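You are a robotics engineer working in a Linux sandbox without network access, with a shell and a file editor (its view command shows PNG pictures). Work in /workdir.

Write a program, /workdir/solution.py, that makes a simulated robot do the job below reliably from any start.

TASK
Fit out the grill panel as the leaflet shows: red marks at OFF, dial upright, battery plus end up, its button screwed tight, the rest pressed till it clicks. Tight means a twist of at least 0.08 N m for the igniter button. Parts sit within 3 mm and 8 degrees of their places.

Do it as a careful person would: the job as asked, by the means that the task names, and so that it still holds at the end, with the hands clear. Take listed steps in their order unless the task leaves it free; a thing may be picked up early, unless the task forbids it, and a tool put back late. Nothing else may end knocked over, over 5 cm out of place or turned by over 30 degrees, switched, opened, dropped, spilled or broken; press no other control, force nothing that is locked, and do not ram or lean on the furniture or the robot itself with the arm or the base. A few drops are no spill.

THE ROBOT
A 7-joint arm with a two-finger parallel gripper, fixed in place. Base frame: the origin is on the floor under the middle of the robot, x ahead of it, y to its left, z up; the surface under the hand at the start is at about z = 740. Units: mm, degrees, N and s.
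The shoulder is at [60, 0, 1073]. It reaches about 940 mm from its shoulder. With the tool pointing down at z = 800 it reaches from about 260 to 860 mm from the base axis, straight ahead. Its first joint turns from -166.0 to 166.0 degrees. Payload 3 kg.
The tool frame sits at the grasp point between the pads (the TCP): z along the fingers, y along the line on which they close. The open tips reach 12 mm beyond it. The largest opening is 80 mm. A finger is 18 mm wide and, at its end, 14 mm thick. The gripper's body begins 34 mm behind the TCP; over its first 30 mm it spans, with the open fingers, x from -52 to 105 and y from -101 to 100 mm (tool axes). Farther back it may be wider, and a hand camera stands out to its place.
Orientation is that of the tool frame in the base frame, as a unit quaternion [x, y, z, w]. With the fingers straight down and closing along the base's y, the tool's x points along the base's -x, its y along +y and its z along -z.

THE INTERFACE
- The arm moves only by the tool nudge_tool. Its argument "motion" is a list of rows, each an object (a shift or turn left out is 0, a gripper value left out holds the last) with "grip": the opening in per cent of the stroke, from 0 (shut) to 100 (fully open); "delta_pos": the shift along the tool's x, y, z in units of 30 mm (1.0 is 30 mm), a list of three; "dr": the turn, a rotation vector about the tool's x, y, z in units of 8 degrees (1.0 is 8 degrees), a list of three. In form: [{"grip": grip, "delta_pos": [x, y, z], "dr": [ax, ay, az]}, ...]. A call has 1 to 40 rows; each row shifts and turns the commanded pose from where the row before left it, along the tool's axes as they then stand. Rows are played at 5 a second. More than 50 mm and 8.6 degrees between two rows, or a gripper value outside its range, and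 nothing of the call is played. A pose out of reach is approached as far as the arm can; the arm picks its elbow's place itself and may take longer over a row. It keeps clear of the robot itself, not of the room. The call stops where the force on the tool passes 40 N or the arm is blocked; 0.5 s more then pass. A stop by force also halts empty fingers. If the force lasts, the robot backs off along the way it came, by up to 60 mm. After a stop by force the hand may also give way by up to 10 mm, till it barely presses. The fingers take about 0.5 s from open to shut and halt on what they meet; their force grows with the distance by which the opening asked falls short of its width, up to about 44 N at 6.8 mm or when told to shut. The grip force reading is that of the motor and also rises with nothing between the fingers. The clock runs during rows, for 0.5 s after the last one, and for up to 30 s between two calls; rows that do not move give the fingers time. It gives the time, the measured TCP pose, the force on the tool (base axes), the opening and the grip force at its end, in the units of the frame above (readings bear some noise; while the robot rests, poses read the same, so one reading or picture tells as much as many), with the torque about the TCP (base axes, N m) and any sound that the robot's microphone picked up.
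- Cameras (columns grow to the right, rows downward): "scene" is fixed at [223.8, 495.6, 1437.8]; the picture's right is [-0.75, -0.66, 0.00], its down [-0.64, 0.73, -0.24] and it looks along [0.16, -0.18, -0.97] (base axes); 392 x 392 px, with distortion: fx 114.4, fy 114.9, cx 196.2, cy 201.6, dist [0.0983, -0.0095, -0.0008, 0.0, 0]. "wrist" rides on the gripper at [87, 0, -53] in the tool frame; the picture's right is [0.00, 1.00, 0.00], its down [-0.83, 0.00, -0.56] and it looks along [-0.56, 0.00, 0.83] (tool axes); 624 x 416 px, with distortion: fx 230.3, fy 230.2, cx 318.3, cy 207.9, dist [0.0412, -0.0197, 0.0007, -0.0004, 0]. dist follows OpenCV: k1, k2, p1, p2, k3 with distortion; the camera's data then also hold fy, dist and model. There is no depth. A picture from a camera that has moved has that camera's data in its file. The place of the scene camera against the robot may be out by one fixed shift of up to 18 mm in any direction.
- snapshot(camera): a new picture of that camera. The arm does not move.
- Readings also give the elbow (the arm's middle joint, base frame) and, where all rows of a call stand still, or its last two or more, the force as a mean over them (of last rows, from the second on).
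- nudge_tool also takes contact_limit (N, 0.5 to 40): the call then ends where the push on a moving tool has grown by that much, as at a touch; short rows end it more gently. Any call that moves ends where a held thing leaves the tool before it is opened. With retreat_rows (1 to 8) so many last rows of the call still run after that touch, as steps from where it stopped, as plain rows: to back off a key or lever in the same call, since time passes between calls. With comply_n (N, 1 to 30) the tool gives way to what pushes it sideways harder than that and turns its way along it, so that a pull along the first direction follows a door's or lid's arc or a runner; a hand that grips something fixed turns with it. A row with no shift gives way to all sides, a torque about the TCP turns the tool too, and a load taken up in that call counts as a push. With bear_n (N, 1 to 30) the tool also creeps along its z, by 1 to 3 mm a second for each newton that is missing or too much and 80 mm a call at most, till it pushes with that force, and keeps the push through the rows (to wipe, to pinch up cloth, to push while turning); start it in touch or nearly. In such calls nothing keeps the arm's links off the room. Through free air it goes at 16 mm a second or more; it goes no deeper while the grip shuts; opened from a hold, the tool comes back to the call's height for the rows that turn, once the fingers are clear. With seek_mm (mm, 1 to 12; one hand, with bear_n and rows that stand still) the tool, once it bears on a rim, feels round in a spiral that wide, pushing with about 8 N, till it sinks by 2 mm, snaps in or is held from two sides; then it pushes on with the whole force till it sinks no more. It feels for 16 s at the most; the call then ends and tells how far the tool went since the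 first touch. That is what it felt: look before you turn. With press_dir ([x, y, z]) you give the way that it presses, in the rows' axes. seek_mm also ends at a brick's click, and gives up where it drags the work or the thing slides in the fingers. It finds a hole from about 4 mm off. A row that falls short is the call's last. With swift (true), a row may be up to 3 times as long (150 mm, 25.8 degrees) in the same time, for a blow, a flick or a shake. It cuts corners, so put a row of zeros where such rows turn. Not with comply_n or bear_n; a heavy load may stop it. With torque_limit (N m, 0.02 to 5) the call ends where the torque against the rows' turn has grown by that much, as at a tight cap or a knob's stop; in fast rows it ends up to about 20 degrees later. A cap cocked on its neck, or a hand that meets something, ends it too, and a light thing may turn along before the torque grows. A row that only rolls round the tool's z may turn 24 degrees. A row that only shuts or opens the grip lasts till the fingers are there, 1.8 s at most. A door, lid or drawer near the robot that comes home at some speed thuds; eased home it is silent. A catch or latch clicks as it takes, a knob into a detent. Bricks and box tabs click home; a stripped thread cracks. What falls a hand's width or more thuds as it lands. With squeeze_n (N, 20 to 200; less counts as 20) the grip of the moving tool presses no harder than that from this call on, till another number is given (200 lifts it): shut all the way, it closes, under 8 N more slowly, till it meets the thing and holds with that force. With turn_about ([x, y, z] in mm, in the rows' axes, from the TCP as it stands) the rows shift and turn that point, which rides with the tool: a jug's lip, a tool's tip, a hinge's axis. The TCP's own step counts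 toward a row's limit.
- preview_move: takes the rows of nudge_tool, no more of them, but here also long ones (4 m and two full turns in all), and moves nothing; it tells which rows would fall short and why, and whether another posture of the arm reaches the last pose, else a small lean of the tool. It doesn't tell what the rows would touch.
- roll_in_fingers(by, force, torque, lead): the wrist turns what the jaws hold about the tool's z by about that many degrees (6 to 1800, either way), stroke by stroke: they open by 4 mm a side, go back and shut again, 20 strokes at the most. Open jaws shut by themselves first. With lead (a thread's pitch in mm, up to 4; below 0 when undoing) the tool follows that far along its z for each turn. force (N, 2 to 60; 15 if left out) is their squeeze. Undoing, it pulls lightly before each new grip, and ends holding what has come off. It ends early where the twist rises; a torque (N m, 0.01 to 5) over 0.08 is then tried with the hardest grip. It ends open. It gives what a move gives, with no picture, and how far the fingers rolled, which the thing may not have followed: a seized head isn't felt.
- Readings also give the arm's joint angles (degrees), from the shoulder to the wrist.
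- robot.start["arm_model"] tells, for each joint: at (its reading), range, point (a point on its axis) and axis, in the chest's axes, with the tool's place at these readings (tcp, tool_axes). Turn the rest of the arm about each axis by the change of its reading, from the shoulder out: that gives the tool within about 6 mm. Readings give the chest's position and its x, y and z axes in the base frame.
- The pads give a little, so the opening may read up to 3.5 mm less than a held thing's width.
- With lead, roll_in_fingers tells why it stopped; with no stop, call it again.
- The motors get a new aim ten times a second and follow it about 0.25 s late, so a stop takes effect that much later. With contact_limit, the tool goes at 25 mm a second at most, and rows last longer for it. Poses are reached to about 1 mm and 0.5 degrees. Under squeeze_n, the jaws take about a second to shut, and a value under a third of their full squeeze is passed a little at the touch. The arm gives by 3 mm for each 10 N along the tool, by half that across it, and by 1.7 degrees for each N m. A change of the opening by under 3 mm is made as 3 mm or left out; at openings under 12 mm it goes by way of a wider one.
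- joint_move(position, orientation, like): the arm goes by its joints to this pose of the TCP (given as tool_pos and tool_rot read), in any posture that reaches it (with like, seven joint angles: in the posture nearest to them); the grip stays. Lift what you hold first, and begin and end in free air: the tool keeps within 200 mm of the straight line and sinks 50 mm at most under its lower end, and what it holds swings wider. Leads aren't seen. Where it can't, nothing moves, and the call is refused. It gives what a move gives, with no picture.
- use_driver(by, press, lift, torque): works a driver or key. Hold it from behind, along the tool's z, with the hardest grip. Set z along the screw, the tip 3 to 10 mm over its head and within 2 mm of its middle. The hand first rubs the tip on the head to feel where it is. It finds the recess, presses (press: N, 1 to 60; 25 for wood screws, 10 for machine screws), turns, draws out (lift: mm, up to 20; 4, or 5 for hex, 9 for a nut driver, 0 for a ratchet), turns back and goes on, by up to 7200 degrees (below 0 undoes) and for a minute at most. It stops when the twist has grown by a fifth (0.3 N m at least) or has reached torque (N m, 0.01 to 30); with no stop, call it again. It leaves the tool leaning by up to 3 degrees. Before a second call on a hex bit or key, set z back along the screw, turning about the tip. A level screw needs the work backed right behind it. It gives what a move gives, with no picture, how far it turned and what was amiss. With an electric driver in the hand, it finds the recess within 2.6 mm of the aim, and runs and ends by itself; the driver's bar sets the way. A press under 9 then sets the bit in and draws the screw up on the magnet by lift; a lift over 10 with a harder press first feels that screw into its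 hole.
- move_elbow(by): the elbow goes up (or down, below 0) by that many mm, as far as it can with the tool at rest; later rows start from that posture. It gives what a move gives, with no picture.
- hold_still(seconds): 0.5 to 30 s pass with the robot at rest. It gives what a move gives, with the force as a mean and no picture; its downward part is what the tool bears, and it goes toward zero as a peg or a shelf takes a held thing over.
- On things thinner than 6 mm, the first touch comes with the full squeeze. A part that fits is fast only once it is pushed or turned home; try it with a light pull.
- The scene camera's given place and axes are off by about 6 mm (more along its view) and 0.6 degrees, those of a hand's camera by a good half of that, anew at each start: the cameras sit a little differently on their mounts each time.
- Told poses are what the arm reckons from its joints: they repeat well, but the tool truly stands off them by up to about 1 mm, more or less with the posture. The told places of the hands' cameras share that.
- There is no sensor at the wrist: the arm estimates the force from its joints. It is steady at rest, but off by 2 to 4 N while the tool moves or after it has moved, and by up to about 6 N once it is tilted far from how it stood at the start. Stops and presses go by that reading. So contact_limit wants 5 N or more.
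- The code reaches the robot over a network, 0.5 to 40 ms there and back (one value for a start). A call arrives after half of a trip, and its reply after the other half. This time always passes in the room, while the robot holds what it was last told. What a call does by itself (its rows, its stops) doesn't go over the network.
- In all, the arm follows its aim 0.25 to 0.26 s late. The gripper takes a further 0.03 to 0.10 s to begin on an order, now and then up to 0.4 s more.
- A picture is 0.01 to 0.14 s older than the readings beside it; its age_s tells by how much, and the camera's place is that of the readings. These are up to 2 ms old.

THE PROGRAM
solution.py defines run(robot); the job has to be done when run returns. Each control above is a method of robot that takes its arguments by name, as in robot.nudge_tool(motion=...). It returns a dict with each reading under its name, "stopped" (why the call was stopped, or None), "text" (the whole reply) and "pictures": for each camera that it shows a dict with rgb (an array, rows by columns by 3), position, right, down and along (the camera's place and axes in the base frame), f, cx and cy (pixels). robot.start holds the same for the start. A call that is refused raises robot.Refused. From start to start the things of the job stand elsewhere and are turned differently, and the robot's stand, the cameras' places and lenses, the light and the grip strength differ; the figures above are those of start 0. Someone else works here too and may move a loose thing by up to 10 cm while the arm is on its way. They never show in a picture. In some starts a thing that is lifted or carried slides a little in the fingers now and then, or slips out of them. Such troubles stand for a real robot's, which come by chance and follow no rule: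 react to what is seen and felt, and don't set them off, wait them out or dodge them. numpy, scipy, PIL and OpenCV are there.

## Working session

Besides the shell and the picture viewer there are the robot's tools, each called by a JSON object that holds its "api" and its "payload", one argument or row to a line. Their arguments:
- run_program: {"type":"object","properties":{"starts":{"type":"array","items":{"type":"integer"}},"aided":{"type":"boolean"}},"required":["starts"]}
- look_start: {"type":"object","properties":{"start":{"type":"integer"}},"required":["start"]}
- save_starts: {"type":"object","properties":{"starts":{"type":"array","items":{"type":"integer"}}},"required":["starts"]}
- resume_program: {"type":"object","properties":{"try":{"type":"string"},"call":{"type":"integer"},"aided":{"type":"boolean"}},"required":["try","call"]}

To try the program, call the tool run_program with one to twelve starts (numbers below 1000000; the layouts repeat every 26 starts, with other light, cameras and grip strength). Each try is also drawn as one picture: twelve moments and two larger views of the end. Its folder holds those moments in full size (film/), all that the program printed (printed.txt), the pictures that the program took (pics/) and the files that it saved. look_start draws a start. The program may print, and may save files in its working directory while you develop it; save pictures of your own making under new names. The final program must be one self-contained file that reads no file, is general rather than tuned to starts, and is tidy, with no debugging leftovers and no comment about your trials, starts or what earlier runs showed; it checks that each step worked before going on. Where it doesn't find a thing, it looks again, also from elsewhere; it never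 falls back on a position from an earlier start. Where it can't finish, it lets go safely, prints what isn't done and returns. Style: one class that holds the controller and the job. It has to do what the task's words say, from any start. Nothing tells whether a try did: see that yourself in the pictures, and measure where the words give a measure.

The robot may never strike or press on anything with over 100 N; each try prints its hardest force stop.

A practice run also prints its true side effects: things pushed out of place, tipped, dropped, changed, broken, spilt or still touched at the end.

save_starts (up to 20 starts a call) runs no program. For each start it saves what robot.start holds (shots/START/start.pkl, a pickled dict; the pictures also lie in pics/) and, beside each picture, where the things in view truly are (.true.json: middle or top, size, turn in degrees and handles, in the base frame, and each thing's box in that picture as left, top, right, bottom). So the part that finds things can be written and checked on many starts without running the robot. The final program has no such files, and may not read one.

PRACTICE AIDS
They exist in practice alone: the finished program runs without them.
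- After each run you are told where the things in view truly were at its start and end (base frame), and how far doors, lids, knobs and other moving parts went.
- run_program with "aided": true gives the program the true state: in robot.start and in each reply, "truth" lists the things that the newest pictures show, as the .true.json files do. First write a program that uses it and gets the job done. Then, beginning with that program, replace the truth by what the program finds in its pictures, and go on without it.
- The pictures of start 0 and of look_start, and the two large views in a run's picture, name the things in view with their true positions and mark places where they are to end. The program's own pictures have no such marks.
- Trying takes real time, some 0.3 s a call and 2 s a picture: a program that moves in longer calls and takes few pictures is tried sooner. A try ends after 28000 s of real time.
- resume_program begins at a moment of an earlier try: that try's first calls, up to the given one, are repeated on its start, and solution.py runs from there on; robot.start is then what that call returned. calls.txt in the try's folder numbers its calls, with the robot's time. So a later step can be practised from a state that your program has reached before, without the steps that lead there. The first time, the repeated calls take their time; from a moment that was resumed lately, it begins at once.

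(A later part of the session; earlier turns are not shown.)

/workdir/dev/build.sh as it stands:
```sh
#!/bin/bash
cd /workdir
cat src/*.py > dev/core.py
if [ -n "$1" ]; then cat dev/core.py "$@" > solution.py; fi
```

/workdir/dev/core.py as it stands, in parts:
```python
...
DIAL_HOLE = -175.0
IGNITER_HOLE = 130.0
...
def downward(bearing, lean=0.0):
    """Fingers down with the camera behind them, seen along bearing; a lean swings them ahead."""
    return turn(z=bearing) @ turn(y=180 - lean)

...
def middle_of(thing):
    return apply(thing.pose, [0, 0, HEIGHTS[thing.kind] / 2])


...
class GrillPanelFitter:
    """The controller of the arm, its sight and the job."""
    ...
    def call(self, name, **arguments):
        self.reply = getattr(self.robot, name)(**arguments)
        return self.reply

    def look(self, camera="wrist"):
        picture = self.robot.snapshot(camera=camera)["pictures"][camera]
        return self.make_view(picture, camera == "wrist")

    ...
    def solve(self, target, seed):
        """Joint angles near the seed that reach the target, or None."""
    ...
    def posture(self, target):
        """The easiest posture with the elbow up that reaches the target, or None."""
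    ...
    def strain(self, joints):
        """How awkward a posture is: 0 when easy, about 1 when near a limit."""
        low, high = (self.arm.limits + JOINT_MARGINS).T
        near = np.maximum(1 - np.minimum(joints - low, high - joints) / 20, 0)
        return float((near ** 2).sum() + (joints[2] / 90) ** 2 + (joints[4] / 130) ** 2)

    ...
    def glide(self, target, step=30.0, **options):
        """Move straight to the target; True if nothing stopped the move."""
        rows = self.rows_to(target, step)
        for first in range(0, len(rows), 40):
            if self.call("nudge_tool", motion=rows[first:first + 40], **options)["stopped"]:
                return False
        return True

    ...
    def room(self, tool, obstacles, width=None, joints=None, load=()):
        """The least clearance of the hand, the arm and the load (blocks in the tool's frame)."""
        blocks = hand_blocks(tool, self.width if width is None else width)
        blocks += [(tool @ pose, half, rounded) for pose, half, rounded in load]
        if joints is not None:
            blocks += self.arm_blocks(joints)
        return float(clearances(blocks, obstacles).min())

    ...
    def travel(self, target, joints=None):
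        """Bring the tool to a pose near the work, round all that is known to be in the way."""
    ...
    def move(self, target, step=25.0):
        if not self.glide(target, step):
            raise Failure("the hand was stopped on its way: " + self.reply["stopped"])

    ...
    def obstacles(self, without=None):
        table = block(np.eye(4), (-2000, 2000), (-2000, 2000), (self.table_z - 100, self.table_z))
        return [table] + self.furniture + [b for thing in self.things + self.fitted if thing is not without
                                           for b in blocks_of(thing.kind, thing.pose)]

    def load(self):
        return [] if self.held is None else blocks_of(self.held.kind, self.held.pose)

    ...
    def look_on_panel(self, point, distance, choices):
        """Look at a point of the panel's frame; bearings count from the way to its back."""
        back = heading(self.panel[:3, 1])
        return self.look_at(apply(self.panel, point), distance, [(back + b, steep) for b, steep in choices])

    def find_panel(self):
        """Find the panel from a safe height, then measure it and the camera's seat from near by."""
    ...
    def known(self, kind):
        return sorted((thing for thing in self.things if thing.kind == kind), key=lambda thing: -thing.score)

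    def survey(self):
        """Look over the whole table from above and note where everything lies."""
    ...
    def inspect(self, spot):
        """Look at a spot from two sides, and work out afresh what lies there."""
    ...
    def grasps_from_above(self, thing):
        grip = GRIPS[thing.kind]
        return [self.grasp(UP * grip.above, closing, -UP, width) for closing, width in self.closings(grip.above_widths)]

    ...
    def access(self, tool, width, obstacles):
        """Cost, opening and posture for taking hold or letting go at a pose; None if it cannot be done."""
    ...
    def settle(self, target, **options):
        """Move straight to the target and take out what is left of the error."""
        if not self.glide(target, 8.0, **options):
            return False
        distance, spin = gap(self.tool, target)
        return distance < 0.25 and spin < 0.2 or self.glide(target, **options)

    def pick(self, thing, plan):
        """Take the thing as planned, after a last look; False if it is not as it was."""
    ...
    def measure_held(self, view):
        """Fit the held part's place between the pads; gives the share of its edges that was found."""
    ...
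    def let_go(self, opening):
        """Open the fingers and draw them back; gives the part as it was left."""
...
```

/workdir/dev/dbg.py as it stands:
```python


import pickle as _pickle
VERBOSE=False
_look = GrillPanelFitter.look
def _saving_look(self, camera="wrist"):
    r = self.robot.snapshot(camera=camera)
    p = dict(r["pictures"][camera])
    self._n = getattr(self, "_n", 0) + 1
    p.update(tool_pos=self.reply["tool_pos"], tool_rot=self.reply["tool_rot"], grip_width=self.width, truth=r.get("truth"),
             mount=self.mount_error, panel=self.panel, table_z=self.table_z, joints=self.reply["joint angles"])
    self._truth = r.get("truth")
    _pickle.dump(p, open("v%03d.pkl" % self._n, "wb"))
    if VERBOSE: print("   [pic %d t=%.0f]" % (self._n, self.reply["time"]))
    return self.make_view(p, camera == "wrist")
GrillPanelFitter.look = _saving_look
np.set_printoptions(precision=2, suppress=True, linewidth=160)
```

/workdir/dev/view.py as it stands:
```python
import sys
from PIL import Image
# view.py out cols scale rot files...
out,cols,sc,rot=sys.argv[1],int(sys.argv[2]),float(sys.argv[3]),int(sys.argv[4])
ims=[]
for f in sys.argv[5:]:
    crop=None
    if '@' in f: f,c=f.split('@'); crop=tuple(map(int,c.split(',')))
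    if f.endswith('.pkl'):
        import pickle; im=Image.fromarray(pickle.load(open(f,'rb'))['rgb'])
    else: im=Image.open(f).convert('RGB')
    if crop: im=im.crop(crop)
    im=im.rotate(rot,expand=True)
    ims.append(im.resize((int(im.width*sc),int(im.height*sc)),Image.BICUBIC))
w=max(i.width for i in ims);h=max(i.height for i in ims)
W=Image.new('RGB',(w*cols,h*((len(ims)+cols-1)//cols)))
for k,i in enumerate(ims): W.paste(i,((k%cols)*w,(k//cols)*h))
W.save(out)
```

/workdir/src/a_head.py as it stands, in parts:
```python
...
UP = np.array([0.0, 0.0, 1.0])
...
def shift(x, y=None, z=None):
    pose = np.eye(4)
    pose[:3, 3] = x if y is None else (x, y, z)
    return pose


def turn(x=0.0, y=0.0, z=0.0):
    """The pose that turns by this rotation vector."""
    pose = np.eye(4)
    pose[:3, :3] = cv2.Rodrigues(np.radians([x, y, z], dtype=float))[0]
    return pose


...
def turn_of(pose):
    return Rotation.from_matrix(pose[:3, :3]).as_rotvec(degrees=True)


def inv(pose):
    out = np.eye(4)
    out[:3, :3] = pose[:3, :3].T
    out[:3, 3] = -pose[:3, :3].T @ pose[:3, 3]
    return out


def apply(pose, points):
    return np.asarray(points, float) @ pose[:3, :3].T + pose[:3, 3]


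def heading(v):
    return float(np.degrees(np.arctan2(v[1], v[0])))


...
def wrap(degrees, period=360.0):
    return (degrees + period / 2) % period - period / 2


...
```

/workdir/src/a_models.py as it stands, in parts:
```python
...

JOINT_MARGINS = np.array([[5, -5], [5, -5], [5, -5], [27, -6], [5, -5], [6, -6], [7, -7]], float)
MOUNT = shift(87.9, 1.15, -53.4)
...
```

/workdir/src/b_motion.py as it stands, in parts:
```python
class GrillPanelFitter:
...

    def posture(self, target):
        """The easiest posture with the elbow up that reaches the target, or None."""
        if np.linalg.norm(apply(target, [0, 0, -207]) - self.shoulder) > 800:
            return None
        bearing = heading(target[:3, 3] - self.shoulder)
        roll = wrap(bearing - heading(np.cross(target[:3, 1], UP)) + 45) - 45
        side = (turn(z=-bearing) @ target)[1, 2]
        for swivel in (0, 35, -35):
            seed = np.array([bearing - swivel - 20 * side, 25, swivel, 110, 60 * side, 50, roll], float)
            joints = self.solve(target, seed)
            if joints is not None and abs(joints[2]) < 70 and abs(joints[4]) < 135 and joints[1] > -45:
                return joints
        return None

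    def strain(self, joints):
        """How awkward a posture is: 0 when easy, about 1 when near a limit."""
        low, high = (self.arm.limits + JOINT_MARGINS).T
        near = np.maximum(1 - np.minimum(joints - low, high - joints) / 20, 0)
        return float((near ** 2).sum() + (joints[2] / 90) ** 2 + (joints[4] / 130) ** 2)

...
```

View /workdir/start0/pics/000_wrist.png

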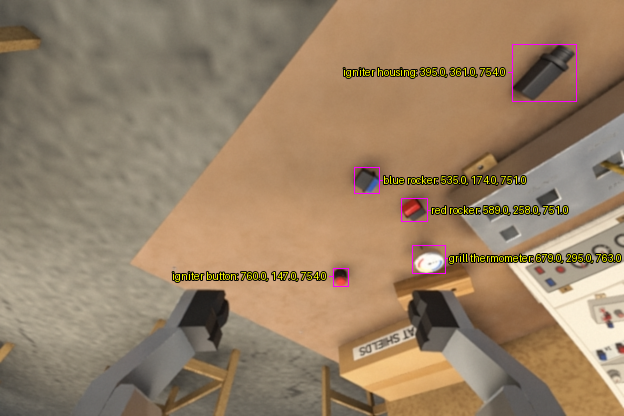

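```bash
cd /workdir && cat runs/015_start32/printed.txt | cut -c1-420; tail -30 runs/015_start32/calls.txt | cut -c1-200
```

```text
[('block', 0), ('bezel', 0), ('bezel', 0), ('bezel', 0), ('thermometer', 0), ('knob', 0), ('knob', 0), ('blue rocker', 81), ('red rocker', 81), ('knob', 0), ('button', 0), ('housing', 0), ('battery', 0)]
   truth knob bezel err [0.63 0.13 0.58] in panel [-255.74  -70.75  -47.52] yaw 1.0 tilt 0
bezel plan (np.float64(1.973036419579028), 77, 63) 0.6501815319061279
picked  F [1.2 0.3 1.6] T [-0.03  0.21  0.02] w 55.0 mean force: [1.29, 0.39, 1.71]
in hand 0.88 [-0.48 -0.12  0.05] [0.1  0.31 0.51]
hover off [ 0.22 -0.38 34.91] [0.05 0.22 0.03] F [ 0.7  0.9 -1. ] T [0.13 0.08 0.02] w 55.0 
touch off [-0.18  0.19 -0.1 ] [ 0.25 -0.08  0.03] F [0.3 0.3 1.2] T [ 0.17 -0.16 -0.04] w 55.0 stopped in row 9: the force on the tool changed by as much as was asked; the commanded pose now lies on the row's line, as far along as the tool got
bear8 off [-0.28  0.19 -0.3 ] [ 0.25 -0.08  0.03] F [-0.8  0.2  5.8] T [ 0.19 -0.03 -0.01] w 55.0 mean force: [-2.1, 0.42, 7.12]
bear15 off [-0.26  0.32 -0.4 ] [ 0.34 -0.15  0.03] F [-4.9  0.2 13.2] T [ 0.2  -0.23 -0.04] w 55.0 mean force: [-4.86, 0.15, 14.21]
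bear25 off [-0.19  0.17 -0.7 ] [ 0.2  -0.33  0.03] F [-9.6  0.4 22.9] T [ 0.42 -0.6   0.08] w 55.0 mean force: [-8.71, 0.45, 23.98]
bear30 off [-0.19  0.17 -0.7 ] [ 0.2  -0.33  0.03] F [-10.8   0.5  29.4] T [-0.04  0.1  -0.06] w 55.0 mean force: [-10.76, 0.44, 29.6]
pull off [-0.29 -0.03 -0.7 ] [ 0.2  -0.33  0.03] F [-0.4  1.3 -0.5] T [-0.02 -0.16 -0.13] w 55.0 stops so far: 1, the hardest at 40 N | stopped in row 2: the force on the tool passed its limit at 40 N (the readings are from after the stop); the commanded pose is now the measured one
back off [-0.19  0.07 -0.7 ] [ 0.2  -0.33  0.03] F [ 0.   1.1 -1. ] T [-0.05 -0.16 -0.02] w 55.0 stops so far: 1, the hardest at 40 N | stopped in row 2: the force on the tool changed by as much as was asked; the commanded pose now lies on the row's line, as far along as the tool got
   truth knob bezel err [ 0.67  0.46 -1.53] in panel [-19.78  -0.62   3.48] yaw 0.0 tilt 0
   truth burner knob err [-0.15  0.36 -0.76] in panel [ -67.72 -114.65  -40.52] yaw -60.0 tilt 0
knob plan (np.float64(0.6250755429588004), 60, 60) 0.2802460193634033
picked  F [0.  0.7 2.8] T [0. 0. 0.] w 37.5 mean force: [0.42, 0.88, 1.91] | stops so far: 1, the hardest at 40 N
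in hand 0.7 [ 0.05  0.19 -0.39] [0.07 0.73 1.09]
hover off [-0.31 -1.02 19.78] [-0.12 -0.12 -0.02] F [0.9 1.1 0.2] T [-0.15  0.05 -0.14] w 37.0 stops so far: 1, the hardest at 40 N
touch off [-0.79  0.33  2.57] [0.27 0.11 0.03] F [-0.3  2.   3. ] T [-0.14  0.   -0.1 ] w 37.0 stops so far: 1, the hardest at 40 N | stopped in row 6: the force on the tool changed by as much as was asked; the commanded pose now lies on the row's line, as far along as the tool got
bear8 off [-0.79  0.33  2.47] [0.27 0.11 0.03] F [-2.1  1.9  8.3] T [-0.14  0.02 -0.09] w 37.0 mean force: [-1.75, 1.87, 7.44] | stops so far: 1, the hardest at 40 N
bear15 off [-0.79  0.33  2.37] [ 0.27  0.11 -0.03] F [-4.   1.9 13.1] T [-0.15  0.05 -0.11] w 37.0 mean force: [-4.23, 1.8, 13.86] | stops so far: 1, the hardest at 40 N
bear25 off [-0.84  0.6   1.67] [0.47 0.22 0.13] F [-8.3  1.7 24.3] T [-0.15  0.09 -0.11] w 37.0 mean force: [-8.01, 1.8, 23.68] | stops so far: 1, the hardest at 40 N
bear30 off [-0.84  0.4   0.57] [ 0.47  0.22 -0.03] F [-10.8   2.1  29.3] T [-0.16  0.07 -0.17] w 37.0 mean force: [-10.6, 1.92, 28.64] | heard: snap | stops so far: 1, the hardest at 40 N
pull off [-0.79  0.33  0.67] [ 0.27  0.11 -0.03] F [0.  2.5 1.7] T [-0.26 -0.23 -0.12] w 37.0 stops so far: 1, the hardest at 40 N | stopped in row 2: the force on the tool changed by as much as was asked; the commanded pose now lies on the row's line, as far along as the tool got
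back off [-0.81  0.37  0.67] [0.37 0.17 0.13] F [0.  2.4 1.2] T [-0.25 -0.22 -0.13] w 37.0 stops so far: 1, the hardest at 40 N | stopped in row 3: the force on the tool changed by as much as was asked; the commanded pose now lies on the row's line, as far along as the tool got
   truth burner knob err [0.9  0.99 0.29] in panel [-19.78  -0.62  24.48] yaw -1.0 tilt 0
52 106.2 s nudge_tool
53 106.2 s snapshot
54 109.9 s joint_move
55 110.8 s nudge_tool
56 110.8 s snapshot
57 114.5 s joint_move
58 114.5 s snapshot
59 117.1 s nudge_tool
60 120.8 s joint_move
61 121.8 s nudge_tool
62 121.8 s snapshot
63 124.9 s nudge_tool
64 125.7 s nudge_tool
65 126.6 s nudge_tool
66 129.8 s nudge_tool
67 132.1 s joint_move
68 133.0 s nudge_tool
69 133.0 s snapshot
70 134.0 s nudge_tool
71 134.8 s nudge_tool
72 136.5 s nudge_tool
73 139.0 s nudge_tool
74 141.6 s nudge_tool
75 144.1 s nudge_tool
76 146.6 s nudge_tool
77 147.5 s nudge_tool
78 148.6 s nudge_tool
79 149.6 s nudge_tool
80 151.1 s nudge_tool
81 151.1 s snapshot
```

```bash
cd /workdir && python3 - <<'E'
import json,glob,numpy as np
for s in range(26):
    T={}
    for f in glob.glob(f'shots/{s}/pics/*true*'):
        d=json.load(open(f)); 
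        for t in (d['things'] if isinstance(d,dict) else d): T[(t['name'],tuple(t['centre']))]=t
    out=[]
    for (n,c),t in T.items():
        if 'bezel' in n or 'knob' in n: continue
        out.append(f"{n.split()[-1] if 'rocker' not in n else n[0]+'R'}:{np.hypot(c[0]-60,c[1]):.0f}/{t['tilt']}")
    print(s,' '.join(sorted(out)))
E
```

```text
0 bR:506/81 button:715/0 housing:492/83 rR:589/81 thermometer:686/0
1 bR:590/81 battery:750/0 block:724/0 button:664/0 housing:492/83 rR:423/81 thermometer:567/0
2 bR:554/81 battery:818/0 button:564/0 housing:745/83 rR:547/81 thermometer:552/0
3 bR:486/81 battery:717/0 button:555/0 housing:635/83 rR:523/81 thermometer:731/0
4 bR:452/81 battery:798/0 button:682/0 housing:537/83 rR:471/81 thermometer:764/180
5 bR:530/81 battery:737/0 block:732/0 button:573/0 housing:548/83 rR:545/81 thermometer:723/54
6 bR:467/81 battery:726/0 button:700/0 housing:631/0 rR:658/81 thermometer:325/0
7 bR:380/81 battery:765/0 button:685/0 housing:678/83 rR:513/81 thermometer:658/0
8 bR:808/81 battery:860/0 button:671/0 housing:679/83 rR:451/81 thermometer:491/0
9 bR:444/81 battery:773/0 button:617/0 housing:398/83 rR:607/81 thermometer:776/54
10 bR:520/81 battery:763/0 button:610/0 housing:741/83 rR:682/81 thermometer:457/0
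11 bR:430/81 battery:687/0 button:643/0 housing:501/83 rR:703/81 thermometer:356/0
12 bR:729/81 battery:766/0 button:574/0 housing:632/83 rR:456/81 thermometer:822/0
13 bR:444/81 battery:749/0 button:616/0 housing:596/83 rR:829/81 thermometer:552/0
14 bR:776/81 battery:799/0 button:630/0 housing:580/83 leaflet:859/0 rR:459/81 thermometer:774/0
15 bR:668/81 block:795/0 button:653/0 housing:368/83 rR:603/81 thermometer:832/90
16 bR:269/81 battery:670/0 block:663/0 button:634/0 housing:543/83 rR:457/81 thermometer:662/0
17 bR:618/81 battery:675/0 block:660/0 button:393/0 housing:522/83 rR:399/81 thermometer:547/0
18 bR:692/81 battery:719/0 button:589/0 housing:429/83 thermometer:697/90
19 bR:460/81 battery:754/0 button:614/0 housing:501/83 rR:690/81 thermometer:603/0
20 bR:447/81 battery:771/0 button:663/0 housing:473/83 rR:598/81 thermometer:517/0
21 bR:528/81 battery:792/0 button:667/0 housing:615/83 leaflet:860/0 rR:538/81 thermometer:814/54
22 bR:495/81 battery:750/0 button:615/0 housing:437/83 rR:482/81 thermometer:745/0
23 bR:345/81 battery:713/0 block:698/0 button:738/0 housing:389/83 leaflet:774/0 rR:420/81 thermometer:624/0
24 bR:606/81 battery:834/0 button:682/0 housing:476/83 rR:455/81 thermometer:680/0
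25 bR:512/81 battery:753/0 button:714/0 housing:521/83 rR:615/81 thermometer:455/0
```

```bash
cd /workdir && cat >> dev/dbg.py <<'E'
import time, os
_call = GrillPanelFitter.call
NCALL=[0]
def _logging_call(self, name, **a):
    r=_call(self,name,**a); NCALL[0]+=1
    for l in r['text'].split('\n'):
        if l.startswith('heard'): print('      <<',l,'>> t=%.1f'%r['time'])
    return r
GrillPanelFitter.call=_logging_call
def checkpoint(F,name):
    d={k:v for k,v in F.__dict__.items() if k not in('robot','reply','_truth')}
    _pickle.dump(d,open(name+'.ck','wb')); print('CHECKPOINT',name,'t',F.reply['time'])
def restore(robot,f):
    F=GrillPanelFitter.__new__(GrillPanelFitter); F.__dict__.update(_pickle.load(open(f,'rb'))); F.robot=robot; F.reply=robot.start; return F
E
cat > dev/xh.py <<'E'
def txt(F):
    t=F.reply['text']; keep=[l for l in t.split('\n') if not l.startswith(('time','tool_','force:','ft_t','grip_','joint','elbow','chest','heard','stops so','mean force'))]
    return ' | '.join(keep)[:260].replace('the commanded pose now lies on the row\'s line, as far along as the tool got','').replace('the force on the tool changed by as much as was asked','touch')
def state(F,tag,seat=None):
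    r=F.reply; rel=''
    if seat is not None and F.held is not None:
        d=inv(seat)@F.tool@F.held.pose; rel=f"off {d[:3,3]} {turn_of(d)}"
    print(tag,rel,'F',np.array(r['force']),'T',np.array(r['ft_torque']),'w',r['grip_width'],txt(F))
def truth_err(F,thing):
    T=F._truth['things'] if isinstance(F._truth,dict) else F._truth
    if not T: return
    t=min(T,key=lambda t:np.linalg.norm(middle_of(thing)-t['centre']))
    print('   truth',t['name'],'err',middle_of(thing)-t['centre'],'in panel',apply(inv(F.panel),t['centre']),'yaw',round(wrap(t['yaw']-heading(F.panel[:3,0])),1),'tilt',t['tilt'])
def take(F,kind,seats,grasps=None):
    for _ in range(3):
        th=F.known(kind)[0]; spot=middle_of(th); F.inspect(spot)
        th=min(F.known(kind),key=lambda t:np.linalg.norm(middle_of(t)-spot)); truth_err(F,th)
        t0=time.time(); plan=F.plan(th,(grasps or F.grasps_from_above)(th),seats if callable(seats) else lambda g:seats); print(kind,'plan',plan and (plan.cost,plan.pick.opening,plan.place.opening),time.time()-t0)
        if F.pick(th,plan): break
        print('pick failed')
    state(F,'picked'); return plan
def hover(F,plan,h):
    F.move(shift(0,0,35)@F.tool,8)
    tool=shift(0,0,h)@plan.goal@inv(F.held.pose); F.travel(tool,F.solve(tool,plan.place.joints))
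    v=F.look(); b=F.held.pose; sh=F.measure_held(v); d=F.held.pose@inv(b); print('in hand',round(sh,2),d[:3,3],turn_of(d))
    F.settle(shift(0,0,h)@plan.goal@inv(F.held.pose)); state(F,'hover',plan.goal)
E
cat > dev/x2.py <<'E'
def run(robot):
    F=GrillPanelFitter(robot); F.find_panel(); F.survey(); print([(t.kind,t.tilt) for t in F.things]); checkpoint(F,'surveyed')
    for kind,seats,h in (('thermometer',[F.panel@shift(DIAL_HOLE,0,-33)],45),('housing',[F.panel@shift(IGNITER_HOLE,0,-36)@turn(z=a) for a in (0,90,180,270)],48)):
        plan=take(F,kind,seats); hover(F,plan,h); seat=plan.goal; checkpoint(F,'hover_'+kind)
        F.glide(shift(0,0,-5)@seat@inv(F.held.pose),3,contact_limit=6); state(F,'touch',seat)
        for n in (5,10,15,20,25,30):
            F.call('nudge_tool',motion=[{}]*8,bear_n=n); state(F,f'bear{n}',seat)
        F.look()
        th=F.let_go(plan.place.opening); F.fitted.append(th); F.look(); truth_err(F,th); checkpoint(F,'done_'+kind)
E
dev/build.sh dev/dbg.py dev/xh.py dev/x2.py
```

```text
(no output)
```

{"api": "run_program", "payload": {
  "starts": [32],
  "aided": true
}}

```text
start 32: the program crashed; ended at 49 s after 27 calls; force stops 0; side effects: none; picture: runs/016_start32/film.png
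truly, at the start (base frame, mm): knob bezel middle [454.0, 450.0, 747.0], turned 66.0 degrees; knob bezel middle [497.0, 261.0, 747.0], turned -89.0 degrees; knob bezel middle [671.0, 248.0, 747.0], turned 145.0 degrees; igniter battery middle [682.0, -375.0, 785.0], turned -90.0 degrees; burner knob middle [394.0, 301.0, 754.0], turned 153.0 degrees; burner knob middle [453.0, 73.0, 754.0], turned -150.0 degrees; burner knob middle [533.0, 365.0, 754.0], turned -70.0 degrees; grill thermometer middle [320.0, -195.0, 763.0], turned -95.0 degrees; igniter housing middle [642.0, -244.0, 766.0], turned -107.0 degrees; igniter button middle [607.0, -437.0, 754.0], turned -31.0 degrees; blue rocker middle [480.0, -205.0, 751.0], turned 51.0 degrees; red rocker middle [491.0, -497.0, 751.0], turned 16.0 degrees; leaflet middle [831.0, 0.0, 873.0], turned -90.0 degrees
truly, at the end (base frame, mm): knob bezel middle [454.0, 450.0, 747.0], turned 66.0 degrees; knob bezel middle [497.0, 261.0, 747.0], turned -89.0 degrees; knob bezel middle [671.0, 248.0, 747.0], turned 145.0 degrees; burner knob middle [394.0, 301.0, 754.0], turned 153.0 degrees; burner knob middle [453.0, 73.0, 754.0], turned -150.0 degrees; burner knob middle [533.0, 365.0, 754.0], turned -70.0 degrees; grill thermometer middle [320.0, -195.0, 763.0], turned -95.0 degrees; igniter housing middle [642.0, -244.0, 766.0], turned -107.0 degrees; igniter button middle [607.0, -437.0, 754.0], turned -31.0 degrees; blue rocker middle [480.0, -205.0, 751.0], turned 51.0 degrees; red rocker middle [491.0, -497.0, 751.0], turned 16.0 degrees; burner tubes carton middle [882.0, 500.0, 780.0], turned -86.0 degrees
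[('block', 0), ('bezel', 0), ('bezel', 0), ('bezel', 0), ('knob', 0), ('thermometer', 0), ('knob', 0), ('blue rocker', 81), ('red rocker', 81), ('knob', 0), ('button', 0), ('housing', 0), ('battery', 0)]
Traceback (most recent call last):
  File "solution.py", line 1395, in run
    F=GrillPanelFitter(robot); F.find_panel(); F.survey(); print([(t.kind,t.tilt) for t in F.things]); checkpoint(F,'surveyed')
                                                                                                       ~~~~~~~~~~^^^^^^^^^^^^^^
  File "solution.py", line 1365, in checkpoint
    _pickle.dump(d,open(name+'.ck','wb')); print('CHECKPOINT',name,'t',F.reply['time'])
    ~~~~~~~~~~~~^^^^^^^^^^^^^^^^^^^^^^^^^
_pickle.PicklingError: Can't pickle <class '<run_path>.Record'>: import of module '<run_path>' failed
```

```bash
cd /workdir && python3 - <<'E'
s=open('dev/dbg.py').read()
i=s.index('def checkpoint')
s=s[:i]+'''class _P(_pickle.Pickler):
    def persistent_id(self,o): return 'Record' if o is Record else None
class _U(_pickle.Unpickler):
    def persistent_load(self,k): return Record
def checkpoint(F,name):
    d={k:v for k,v in F.__dict__.items() if k not in('robot','reply','_truth')}
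    with open(name+'.ck','wb') as f: _P(f).dump(d)
    print('CHECKPOINT',name,'call',NCALL[0]+getattr(F,'_n',0),'t',F.reply['time'])
def restore(robot,f):
    F=GrillPanelFitter.__new__(GrillPanelFitter); F.__dict__.update(_U(open(f,'rb')).load()); F.robot=robot; F.reply=robot.start; return F
'''
open('dev/dbg.py','w').write(s)
E
dev/build.sh dev/dbg.py dev/xh.py dev/x2.py
```

```text
(no output)
```

{"api": "run_program", "payload": {
  "starts": [32],
  "aided": true
}}

```text
start 32: the program crashed; ended at 71 s after 32 calls; force stops 0; side effects: none; picture: runs/017_start32/film.png
truly, at the start (base frame, mm): knob bezel middle [454.0, 450.0, 747.0], turned 66.0 degrees; knob bezel middle [497.0, 261.0, 747.0], turned -89.0 degrees; knob bezel middle [671.0, 248.0, 747.0], turned 145.0 degrees; igniter battery middle [682.0, -375.0, 785.0], turned -90.0 degrees; burner knob middle [394.0, 301.0, 754.0], turned 153.0 degrees; burner knob middle [453.0, 73.0, 754.0], turned -150.0 degrees; burner knob middle [533.0, 365.0, 754.0], turned -70.0 degrees; grill thermometer middle [320.0, -195.0, 763.0], turned -95.0 degrees; igniter housing middle [642.0, -244.0, 766.0], turned -107.0 degrees; igniter button middle [607.0, -437.0, 754.0], turned -31.0 degrees; blue rocker middle [480.0, -205.0, 751.0], turned 51.0 degrees; red rocker middle [491.0, -497.0, 751.0], turned 16.0 degrees; leaflet middle [831.0, 0.0, 873.0], turned -90.0 degrees
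truly, at the end (base frame, mm): knob bezel middle [497.0, 261.0, 747.0], turned -89.0 degrees; knob bezel middle [671.0, 248.0, 747.0], turned 145.0 degrees; burner knob middle [394.0, 301.0, 754.0], turned 153.0 degrees; burner knob middle [453.0, 73.0, 754.0], turned -150.0 degrees; grill thermometer middle [320.0, -195.0, 763.0], turned -95.0 degrees; igniter housing middle [642.0, -244.0, 766.0], turned -107.0 degrees; igniter button middle [607.0, -437.0, 754.0], turned -31.0 degrees; blue rocker middle [480.0, -205.0, 751.0], turned 51.0 degrees; red rocker middle [491.0, -497.0, 751.0], turned 16.0 degrees; parts block middle [682.0, -335.0, 759.0], turned -90.0 degrees
[('block', 0), ('bezel', 0), ('bezel', 0), ('bezel', 0), ('thermometer', 0), ('knob', 0), ('knob', 0), ('blue rocker', 81), ('knob', 0), ('red rocker', 81), ('button', 0), ('housing', 0), ('battery', 0)]
CHECKPOINT surveyed call 27 t 49.4
   truth grill thermometer err [-0.02  0.34 -0.04] in panel [ 200.16 -247.82  -31.73] yaw -5.1 tilt 0
thermometer plan None 0.7816886901855469
Traceback (most recent call last):
  File "solution.py", line 1402, in run
    plan=take(F,kind,seats); hover(F,plan,h); seat=plan.goal; checkpoint(F,'hover_'+kind)
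  File "solution.py", line 1391, in take
    if F.pick(th,plan): break
       ~~~~~~^^^^^^^^^
  File "solution.py", line 1287, in pick
    self.open_to(plan.pick.opening)
                 ^^^^^^^^^
AttributeError: 'NoneType' object has no attribute 'pick'
```

```bash
cd /workdir && cat >> dev/off.py <<'E'
class _U(pickle.Unpickler):
    def persistent_load(self,k): return Record
def ck(f):
    F=GrillPanelFitter.__new__(GrillPanelFitter); F.__dict__.update(_U(open(f,'rb')).load()); F.reply=dict(grip_width=80); return F
E
cat > /tmp/t.py <<'E'
exec(open('/workdir/dev/off.py').read())
F=ck('runs/017_start32/surveyed.ck')
th=F.known('thermometer')[0]; seat=F.panel@shift(DIAL_HOLE,0,-33)
obs=F.obstacles(without=th)
for g in F.grasps_from_above(th):
    a=F.access(th.pose@g.pose,50,obs); b=F.access(seat@g.pose,50,obs)
    tool=seat@g.pose
    print(round(heading(g.pose[:3,1])),a and round(a.cost,2), b and round(b.cost,2), round(F.room(tool,obs,58),1), F.posture(tool) is not None)
E
python3 /tmp/t.py
```

```text
0 None 1.41 2.0 True
15 None 1.41 2.0 True
30 None 1.51 2.0 True
45 None 2.13 2.0 True
60 None None 2.0 True
75 None 2.45 2.0 True
90 None 1.82 2.0 True
105 None 1.42 2.0 True
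120 None 1.41 2.0 True
135 None 1.41 2.0 True
150 None 1.41 2.0 True
165 None 1.41 2.0 True
180 None 1.41 2.0 True
-165 None 1.41 2.0 True
-150 None 1.41 2.0 True
-135 None 1.41 2.0 True
-120 None 1.41 2.0 True
-105 None 1.41 2.0 True
-90 None 1.41 2.0 True
-75 None 1.41 2.0 True
-60 None 1.41 2.0 True
-45 None 1.41 2.0 True
-30 None 1.41 2.0 True
-15 None 1.41 2.0 True
```

```bash
cd /workdir && cat > /tmp/t.py <<'E'
exec(open('/workdir/dev/off.py').read())
F=ck('runs/017_start32/surveyed.ck')
th=F.known('thermometer')[0]; seat=F.panel@shift(DIAL_HOLE,0,-33)
obs=F.obstacles(without=th)
print(th.pose)
for g in F.grasps_from_above(th)[::3]:
    tool=th.pose@g.pose
    j=F.posture(tool)
    print(round(heading(g.pose[:3,1])), round(F.room(tool,obs,58),1), j, None if j is None else [F.solve(p,j) is not None for p in (tool@shift(0,0,-50),)])
print(F.arm.limits)
E
python3 /tmp/t.py
```

```text
[[  -0.17    0.98    0.    320.63]
 [  -0.98   -0.17    0.   -194.92]
 [   0.      0.      1.    739.73]
 [   0.      0.      0.      1.  ]]
0 35.0 [ -46.08    9.28    5.5   167.07  -13.58    3.79 -197.1 ] [False]
45 35.0 [-31.12   9.17  -3.33 167.24   8.47   3.64 102.15] [False]
90 35.0 [-36.81   9.11   0.   167.35   0.02   3.54  63.18] [False]
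135 35.0 [-36.81   9.11   0.   167.35   0.02   3.54  18.18] [False]
180 35.0 [-36.81   9.11   0.   167.35   0.02   3.55 -26.82] [False]
-135 35.0 [-36.81   9.11   0.   167.34   0.02   3.55 -71.82] [False]
-90 35.0 [ -36.81    9.11    0.    167.34    0.02    3.55 -116.82] [False]
-45 35.0 [ -36.81    9.11    0.    167.34    0.02    3.55 -161.82] [False]
[[-164.  164.]
 [ -99.   99.]
 [-164.  164.]
 [   6.  174.]
 [-164.  164.]
 [ -33.  179.]
 [-209.  119.]]
```

```bash
cd /workdir && cat > /tmp/t.py <<'E'
exec(open('/workdir/dev/off.py').read())
F=ck('runs/017_start32/surveyed.ck')
for r in (250,290,330,370):
  for z in (760,850):
    tool=shift(60+r,0,z)@downward(0)
    print(r,z,F.posture(tool))
    for seed in ([0,25,0,150,80,20,-80],[-20,15,20,150,90,10,-90],[0,5,0,150,140,10,-140],[-50,25,60,150,-70,20,70]):
        j=F.solve(tool,np.array(seed,float)); print('     ',j,None if j is None else round(F.strain(j),2))
E
python3 /tmp/t.py
```

```text
250 760 None
      [ 13.74  17.32   5.68 162.33 104.32  -1.74 -85.16] 1.16
      [  6.1   18.11  12.29 161.02 108.35  -3.99 -90.59] 1.14
      [  -2.86   21.47   14.15  152.64  141.49   -8.26 -131.44] 1.28
      [-51.01  18.8   27.95 164.72 -99.55   8.81  75.33] 1.38
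250 850 None
      None None
      None None
      None None
      None None
290 760 None
      [ 17.49  17.03  -0.45 162.93  74.86   0.14 -57.79] 0.89
      [  9.97  16.81   6.1  163.94  69.41  -1.88 -53.58] 0.92
      [ -10.55   25.46   19.83  145.09  141.77  -13.63 -135.06] 1.37
      [-49.91  20.44  29.93 161.33 -85.79  10.06  64.17] 0.99
290 850 None
      None None
      None None
      None None
      None None
330 760 [ -0.03  16.41   0.   164.91   0.01  -1.32  -0.03]
      [ 22.42  18.25  -9.15 160.05  56.22   3.44 -42.45] 0.56
      [ 21.62  18.17  -8.51 160.19  55.38   3.22 -41.81] 0.56
      [ -15.27   29.8    23.43  137.22  142.18  -18.79 -138.34] 1.64
      [-50.45  23.1   33.42 157.02 -75.17  12.91  55.62] 0.68
330 850 None
      None None
      None None
      None None
      [-108.95   30.43   93.81  163.64  -61.48   35.13   41.87] 1.92
370 760 [ -0.02  18.63   0.   158.31   0.01   3.07  -0.03]
      [ 24.92  20.55 -14.62 155.05  45.52   7.14 -34.1 ] 0.27
      [ 26.98  20.84 -16.22 154.73  47.86   7.71 -35.83] 0.28
      [ -18.25   34.45   26.    129.01  142.29  -23.91 -141.08] 2.02
      [-50.08  26.23  35.8  151.81 -67.47  16.25  49.46] 0.46
370 850 [ -0.02  -1.35  -0.01 161.67   0.01  19.68  -0.03]
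      [ 17.91  -1.41 -18.24 161.66  -1.3   19.69   0.89] 0.51
      [  3.59  -1.35  -3.67 161.67  -0.24  19.68   0.15] 0.47
      None None
      [-96.98  20.08  86.95 158.53 -46.4   28.26  32.54] 1.34
```

```bash
cd /workdir && python3 - <<'E'
s=open('src/b_motion.py').read()
a=s.index('    def posture(self'); b=s.index('    def strain')
s=s[:a]+'''    def postures(self, target):
        """Postures with the elbow up that reach the target; near the shoulder the wrist swings aside."""
        reach = np.linalg.norm(apply(target, [0, 0, -207]) - self.shoulder)
        if reach > 800:
            return
        bearing = heading(target[:3, 3] - self.shoulder)
        roll = bearing - heading(np.cross(target[:3, 1], UP))
        side = (turn(z=-bearing) @ target)[1, 2]
        seeds = [(bearing - swivel - 20 * side, 25, swivel, 110, 60 * side, 50, roll) for swivel in (0, 35, -35)]
        aside = [(bearing + swing / 6, 15, 0, 155, swing, 10, roll - 0.85 * swing) for swing in (80, -80)]
        for seed in aside + seeds if reach < 350 else seeds + aside if reach < 400 else seeds:
            joints = self.solve(target, np.r_[seed[:6], wrap(seed[6] + 45) - 45])
            if joints is not None and abs(joints[2]) < 70 and abs(joints[4]) < 150 and joints[1] > -45:
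                yield joints

    def posture(self, target):
        return next(self.postures(target), None)

'''+s[b:]
open('src/b_motion.py','w').write(s)
s=open('src/a_models.py').read()
s=s.replace("[27, -6]","[27, -4]")
open('src/a_models.py','w').write(s)
E
dev/build.sh; cat > /tmp/t.py <<'E'
exec(open('/workdir/dev/off.py').read())
F=ck('runs/017_start32/surveyed.ck')
for r in (250,290,330,370):
  for z in (760,810,850):
    print(r,z,[F.posture(shift(60+r,0,z)@downward(a)) is not None for a in range(0,360,45)], F.posture(shift(60+r,0,z)@downward(0)))
E
python3 /tmp/t.py
```

```text
250 760 [True, True, True, True, True, True, True, True] [ 16.19  17.17   3.5  162.61 103.53  -1.06 -83.99]
250 810 [False, False, False, False, False, False, False, False] None
250 850 [False, False, False, False, False, False, False, False] None
290 760 [True, True, True, True, True, True, True, True] [ 19.12  17.09  -1.91 162.77  75.75   0.58 -58.45]
290 810 [False, False, False, False, False, False, False, False] None
290 850 [False, False, False, False, False, False, False, False] None
330 760 [True, True, True, True, True, True, True, True] [ 23.45  18.36  -9.98 159.88  57.27   3.73 -43.24]
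330 810 [True, True, True, True, True, False, True, True] [ 28.46   3.85 -25.5  167.53  10.51   9.14  -7.36]
330 850 [True, True, True, True, True, False, True, True] [ 11.41  -6.93 -12.85 168.69  -4.94  18.14   3.35]
370 760 [True, True, True, True, True, True, True, True] [ -0.02  18.63   0.   158.31   0.01   3.07  -0.03]
370 810 [True, True, True, True, True, True, True, True] [ -0.02   7.35  -0.   160.77   0.01  11.88  -0.03]
370 850 [True, True, True, True, True, False, True, True] [ -0.02  -1.35  -0.01 161.67   0.01  19.68  -0.03]
```

```bash
cd /workdir && dev/build.sh dev/dbg.py dev/xh.py dev/x2.py
```

```text
(no output)
```

{"api": "run_program", "payload": {
  "starts": [32],
  "aided": true
}}

```text
start 32: the program crashed; ended at 104 s after 50 calls; force stops 0; side effects: panel gauge is still touched; picture: runs/018_start32/film.png
truly, at the start (base frame, mm): knob bezel middle [454.0, 450.0, 747.0], turned 66.0 degrees; knob bezel middle [497.0, 261.0, 747.0], turned -89.0 degrees; knob bezel middle [671.0, 248.0, 747.0], turned 145.0 degrees; igniter battery middle [682.0, -375.0, 785.0], turned -90.0 degrees; burner knob middle [394.0, 301.0, 754.0], turned 153.0 degrees; burner knob middle [453.0, 73.0, 754.0], turned -150.0 degrees; burner knob middle [533.0, 365.0, 754.0], turned -70.0 degrees; grill thermometer middle [320.0, -195.0, 763.0], turned -95.0 degrees; igniter housing middle [642.0, -244.0, 766.0], turned -107.0 degrees; igniter button middle [607.0, -437.0, 754.0], turned -31.0 degrees; blue rocker middle [480.0, -205.0, 751.0], turned 51.0 degrees; red rocker middle [491.0, -497.0, 751.0], turned 16.0 degrees; leaflet middle [831.0, 0.0, 873.0], turned -90.0 degrees
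truly, at the end (base frame, mm): knob bezel middle [671.0, 248.0, 747.0], turned 145.0 degrees; burner knob middle [453.0, 73.0, 754.0], turned -150.0 degrees; grill thermometer middle [391.0, -88.0, 790.0], turned -84.0 degrees; igniter housing middle [642.0, -244.0, 766.0], turned -107.0 degrees; igniter button middle [607.0, -437.0, 754.0], turned -31.0 degrees; blue rocker middle [480.0, -205.0, 751.0], turned 51.0 degrees; red rocker middle [491.0, -497.0, 751.0], turned 16.0 degrees; parts block middle [682.0, -335.0, 759.0], turned -90.0 degrees
[('block', 0), ('bezel', 0), ('bezel', 0), ('bezel', 0), ('thermometer', 0), ('knob', 0), ('knob', 0), ('knob', 0), ('blue rocker', 81), ('red rocker', 81), ('button', 0), ('knob', 90), ('battery', 0)]
CHECKPOINT surveyed call 28 t 50.5
   truth grill thermometer err [ 0.21  0.28 -0.54] in panel [ 200.24 -247.73  -31.69] yaw -5.0 tilt 0
thermometer plan (np.float64(2.180254686232104), 72, 58) 0.9389686584472656
pick failed
   truth grill thermometer err [0.45 0.25 0.68] in panel [  94.28 -176.68  -40.69] yaw 6.0 tilt 54
thermometer plan (np.float64(4.734848078251357), 72, 58) 0.34808897972106934
picked  F [ 1.   0.7 -0.4] T [ 0.1  -0.17  0.01] w 48.8 
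Traceback (most recent call last):
  File "solution.py", line 1406, in run
    plan=take(F,kind,seats); hover(F,plan,h); seat=plan.goal; checkpoint(F,'hover_'+kind)
                             ~~~~~^^^^^^^^^^
  File "solution.py", line 1400, in hover
    tool=shift(0,0,h)@plan.goal@inv(F.held.pose); F.travel(tool,F.solve(tool,plan.place.joints))
                                                  ~~~~~~~~^^^^^^^^^^^^^^^^^^^^^^^^^^^^^^^^^^^^^^
  File "solution.py", line 525, in travel
    raise Failure("no clear way to a pose")
<run_path>.Failure: no clear way to a pose
```

```bash
cd /workdir && python3 - <<'E'
s=open('dev/dbg.py').read()
s=s.replace("    with open(name+'.ck','wb')","    d['reply']={k:v for k,v in F.reply.items() if k not in('pictures','truth')}\n    d['extra']=extra\n    with open(name+'.ck','wb')").replace("def checkpoint(F,name):","def checkpoint(F,name,extra=None):")
s+='''
_travel=GrillPanelFitter.travel
def _ck_travel(self,target,joints=None):
    try: return _travel(self,target,joints)
    except Failure as e:
        checkpoint(self,'travel%d'%NCALL[0],(target,joints)); raise
GrillPanelFitter.travel=_ck_travel
'''
open('dev/dbg.py','w').write(s)
s=open('dev/off.py').read()
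s=s.replace("F.reply=dict(grip_width=80); return F","F.reply=getattr(F,'reply',dict(grip_width=80)); return F")
open('dev/off.py','w').write(s)
E
cat runs/018_start32/calls.txt | tail -25; cat > /tmp/t.py <<'E'
exec(open('/workdir/dev/off.py').read())
import glob
fs=sorted(glob.glob('runs/018_start32/v*.pkl')); print(len(fs))
E
python3 /tmp/t.py; python3 dev/view.py /tmp/a.png 3 0.7 0 $(ls runs/018_start32/v*.pkl | tail -6)
```

```text
26 46.5 s snapshot
27 50.5 s joint_move
28 50.5 s snapshot
29 66.2 s joint_move
30 68.1 s joint_move
31 68.2 s snapshot
32 71.5 s joint_move
33 71.5 s snapshot
34 75.3 s nudge_tool
35 78.2 s joint_move
36 78.3 s snapshot
37 82.5 s joint_move
38 85.2 s joint_move
39 85.2 s snapshot
40 88.5 s joint_move
41 88.6 s snapshot
42 91.6 s nudge_tool
43 94.0 s joint_move
44 95.8 s joint_move
45 96.8 s nudge_tool
46 96.8 s snapshot
47 99.9 s nudge_tool
48 100.6 s nudge_tool
49 102.0 s nudge_tool
50 103.6 s nudge_tool
17
```

View /tmp/a.png

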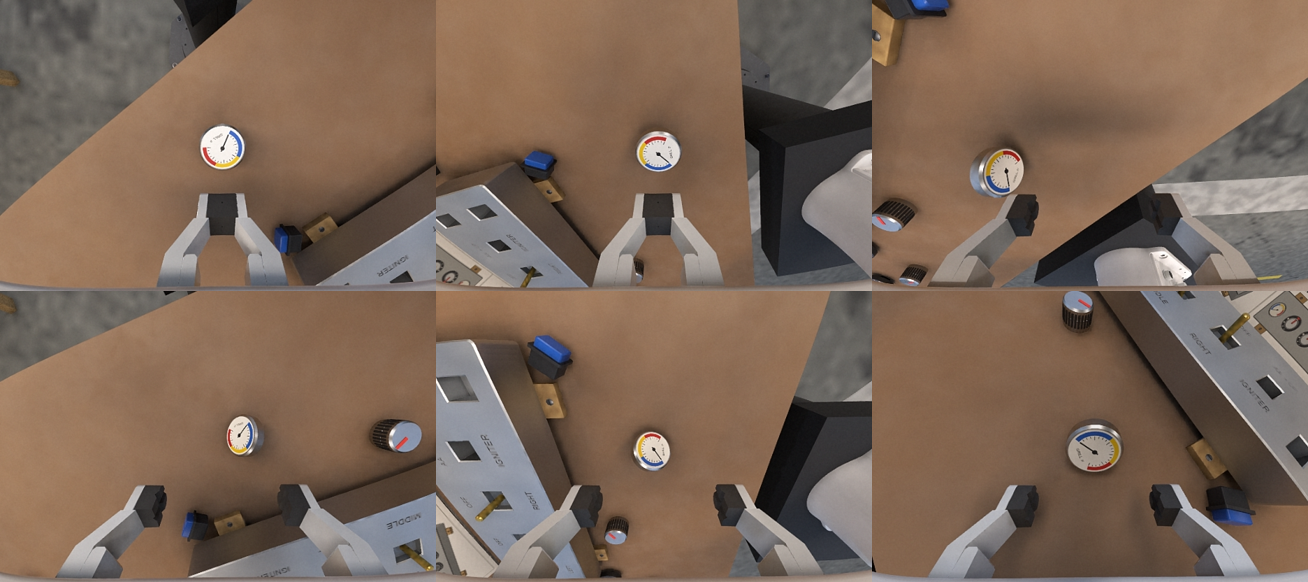

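```bash
cd /workdir && dev/build.sh dev/dbg.py dev/xh.py dev/x2.py
```

```text
(no output)
```

{"api": "run_program", "payload": {
  "starts": [32],
  "aided": true
}}

```text
start 32: the program crashed; ended at 114 s after 57 calls; force stops 0; side effects: none; picture: runs/019_start32/film.png
truly, at the start (base frame, mm): knob bezel middle [454.0, 450.0, 747.0], turned 66.0 degrees; knob bezel middle [497.0, 261.0, 747.0], turned -89.0 degrees; knob bezel middle [671.0, 248.0, 747.0], turned 145.0 degrees; igniter battery middle [682.0, -375.0, 785.0], turned -90.0 degrees; burner knob middle [394.0, 301.0, 754.0], turned 153.0 degrees; burner knob middle [453.0, 73.0, 754.0], turned -150.0 degrees; burner knob middle [533.0, 365.0, 754.0], turned -70.0 degrees; grill thermometer middle [320.0, -195.0, 763.0], turned -95.0 degrees; igniter housing middle [642.0, -244.0, 766.0], turned -107.0 degrees; igniter button middle [607.0, -437.0, 754.0], turned -31.0 degrees; blue rocker middle [480.0, -205.0, 751.0], turned 51.0 degrees; red rocker middle [491.0, -497.0, 751.0], turned 16.0 degrees; leaflet middle [831.0, 0.0, 873.0], turned -90.0 degrees
truly, at the end (base frame, mm): knob bezel middle [454.0, 450.0, 747.0], turned 66.0 degrees; knob bezel middle [497.0, 261.0, 747.0], turned -89.0 degrees; knob bezel middle [671.0, 248.0, 747.0], turned 145.0 degrees; burner knob middle [394.0, 301.0, 754.0], turned 153.0 degrees; burner knob middle [453.0, 73.0, 754.0], turned -150.0 degrees; burner knob middle [533.0, 365.0, 754.0], turned -70.0 degrees; grill thermometer middle [567.0, 180.0, 787.0], turned -90.0 degrees; igniter housing middle [642.0, -244.0, 766.0], turned -107.0 degrees; igniter button middle [607.0, -437.0, 754.0], turned -31.0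 degrees; blue rocker middle [480.0, -205.0, 751.0], turned 51.0 degrees; red rocker middle [491.0, -497.0, 751.0], turned 16.0 degrees; leaflet middle [831.0, 0.0, 873.0], turned -90.0 degrees
[('block', 0), ('bezel', 0), ('bezel', 0), ('bezel', 0), ('knob', 0), ('thermometer', 0), ('knob', 0), ('knob', 0), ('blue rocker', 81), ('red rocker', 81), ('button', 0), ('knob', 90), ('battery', 0)]
CHECKPOINT surveyed call 28 t 50.9
   truth grill thermometer err [ 0.29  0.13 -0.48] in panel [ 200.02 -247.81  -31.61] yaw -5.0 tilt 0
thermometer plan (np.float64(2.1791543865836798), 72, 58) 0.9028518199920654
picked  F [1.3 0.8 1.7] T [-0.28  0.11 -0.07] w 48.5 
in hand 0.81 [ 0.67 -0.22  1.64] [ 0.24  0.77 -0.48]
hover off [ 0.38 -0.42 44.45] [-0.36 -0.35  0.22] F [ 1.  -0.5  0.6] T [ 0.04  0.12 -0.21] w 48.5 
CHECKPOINT hover_thermometer call 46 t 95.6
touch off [ 0.3   0.15 20.05] [0.07 0.09 0.21] F [ 2.7  2.  -2.4] T [0.04 0.08 0.09] w 48.5 stopped in row 11: touch; 
bear5 off [-0.07  0.   17.65] [ 0.13 -0.06  0.21] F [ 0.6 -2.   4.2] T [-0.05 -0.11  0.  ] w 48.5 
bear10 off [ 0.23  0.1  14.35] [ 0.13 -0.06  0.21] F [-0.9 -2.6  7.3] T [ 0.   -0.19  0.05] w 48.5 
bear15 off [-0.02  0.33 13.25] [ 0.28 -0.    0.21] F [-0.7 -1.  13.6] T [-0.21 -0.02  0.02] w 48.5 
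bear20 off [0.22 0.16 5.55] [ 0.09 -0.17  0.21] F [-2.2 -1.7 16.8] T [-0.38  0.18  0.11] w 48.5 
      << heard: snap >> t=108.9
bear25 off [-0.17  0.25  1.16] [0.43 0.06 0.21] F [-5.  -2.6 24.3] T [-0.26  0.   -0.03] w 48.5 
bear30 off [-0.22  0.13 -1.55] [ 0.28 -0.    0.11] F [-6.3 -3.1 29.3] T [-0.33  0.08 -0.08] w 48.5 
   truth grill thermometer err [ 0.52  0.44 -3.89] in panel [-174.78   -0.5    -7.61] yaw -0.0 tilt 0
CHECKPOINT done_thermometer call 57 t 114.0
Traceback (most recent call last):
  File "solution.py", line 1415, in run
    plan=take(F,kind,seats); hover(F,plan,h); seat=plan.goal; checkpoint(F,'hover_'+kind)
  File "solution.py", line 1401, in take
    th=F.known(kind)[0]; spot=middle_of(th); F.inspect(spot)
       ~~~~~~~~~~~~~^^^
IndexError: list index out of range
```

```bash
cd /workdir && cat > dev/x3.py <<'E'
def run(robot):
    F=restore(robot,'/workdir/runs/019_start32/done_thermometer.ck'); print(robot.start.keys())
    odd=[t for t in F.things if t.tilt==90][0]; F.inspect(middle_of(odd)); print([(t.kind,t.tilt) for t in F.things])
    seats=[F.panel@shift(IGNITER_HOLE,0,-36)@turn(z=a) for a in (0,90,180,270)]
    plan=take(F,'housing',seats); hover(F,plan,48); seat=plan.goal; checkpoint(F,'hover_housing')
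    F.glide(shift(0,0,-5)@seat@inv(F.held.pose),3,contact_limit=8); state(F,'touch',seat)
    for n in (5,10,15,20,25,30):
        F.call('nudge_tool',motion=[{}]*8,bear_n=n); state(F,f'bear{n}',seat)
    F.look()
    th=F.let_go(plan.place.opening); F.fitted.append(th); F.look(); truth_err(F,th); checkpoint(F,'done_housing')
    F.look_on_panel((IGNITER_HOLE,0,10),120,[(0,80),(0,70)])
    seats=[F.panel@shift(IGNITER_HOLE,0,-30)@turn(z=a) for a in range(0,360,30)]
    th=F.known('battery')[0]; F.inspect(middle_of(th)); th=F.known('battery')[0]; truth_err(F,th)
    plan=F.plan(th,F.grasps_from_above(th),lambda g:[shift(0,0,30)@s for s in seats]); plan.goal=shift(0,0,-30)@plan.goal
    print(F.pick(th,plan)); state(F,'picked')
    hover(F,plan,56); seat=plan.goal; checkpoint(F,'hover_battery')
    F.glide(shift(0,0,-5)@seat@inv(F.held.pose),3,contact_limit=8); state(F,'touch',seat)
    F.look()
    th=F.let_go(26); F.look(); truth_err(F,th); checkpoint(F,'done_battery')
    F.look_on_panel((IGNITER_HOLE,0,10),120,[(0,60),(0,70)])
E
dev/build.sh dev/dbg.py dev/xh.py dev/x3.py; tail -3 runs/019_start32/calls.txt
```

```text
55 112.5 s nudge_tool
56 114.0 s nudge_tool
57 114.0 s snapshot
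```

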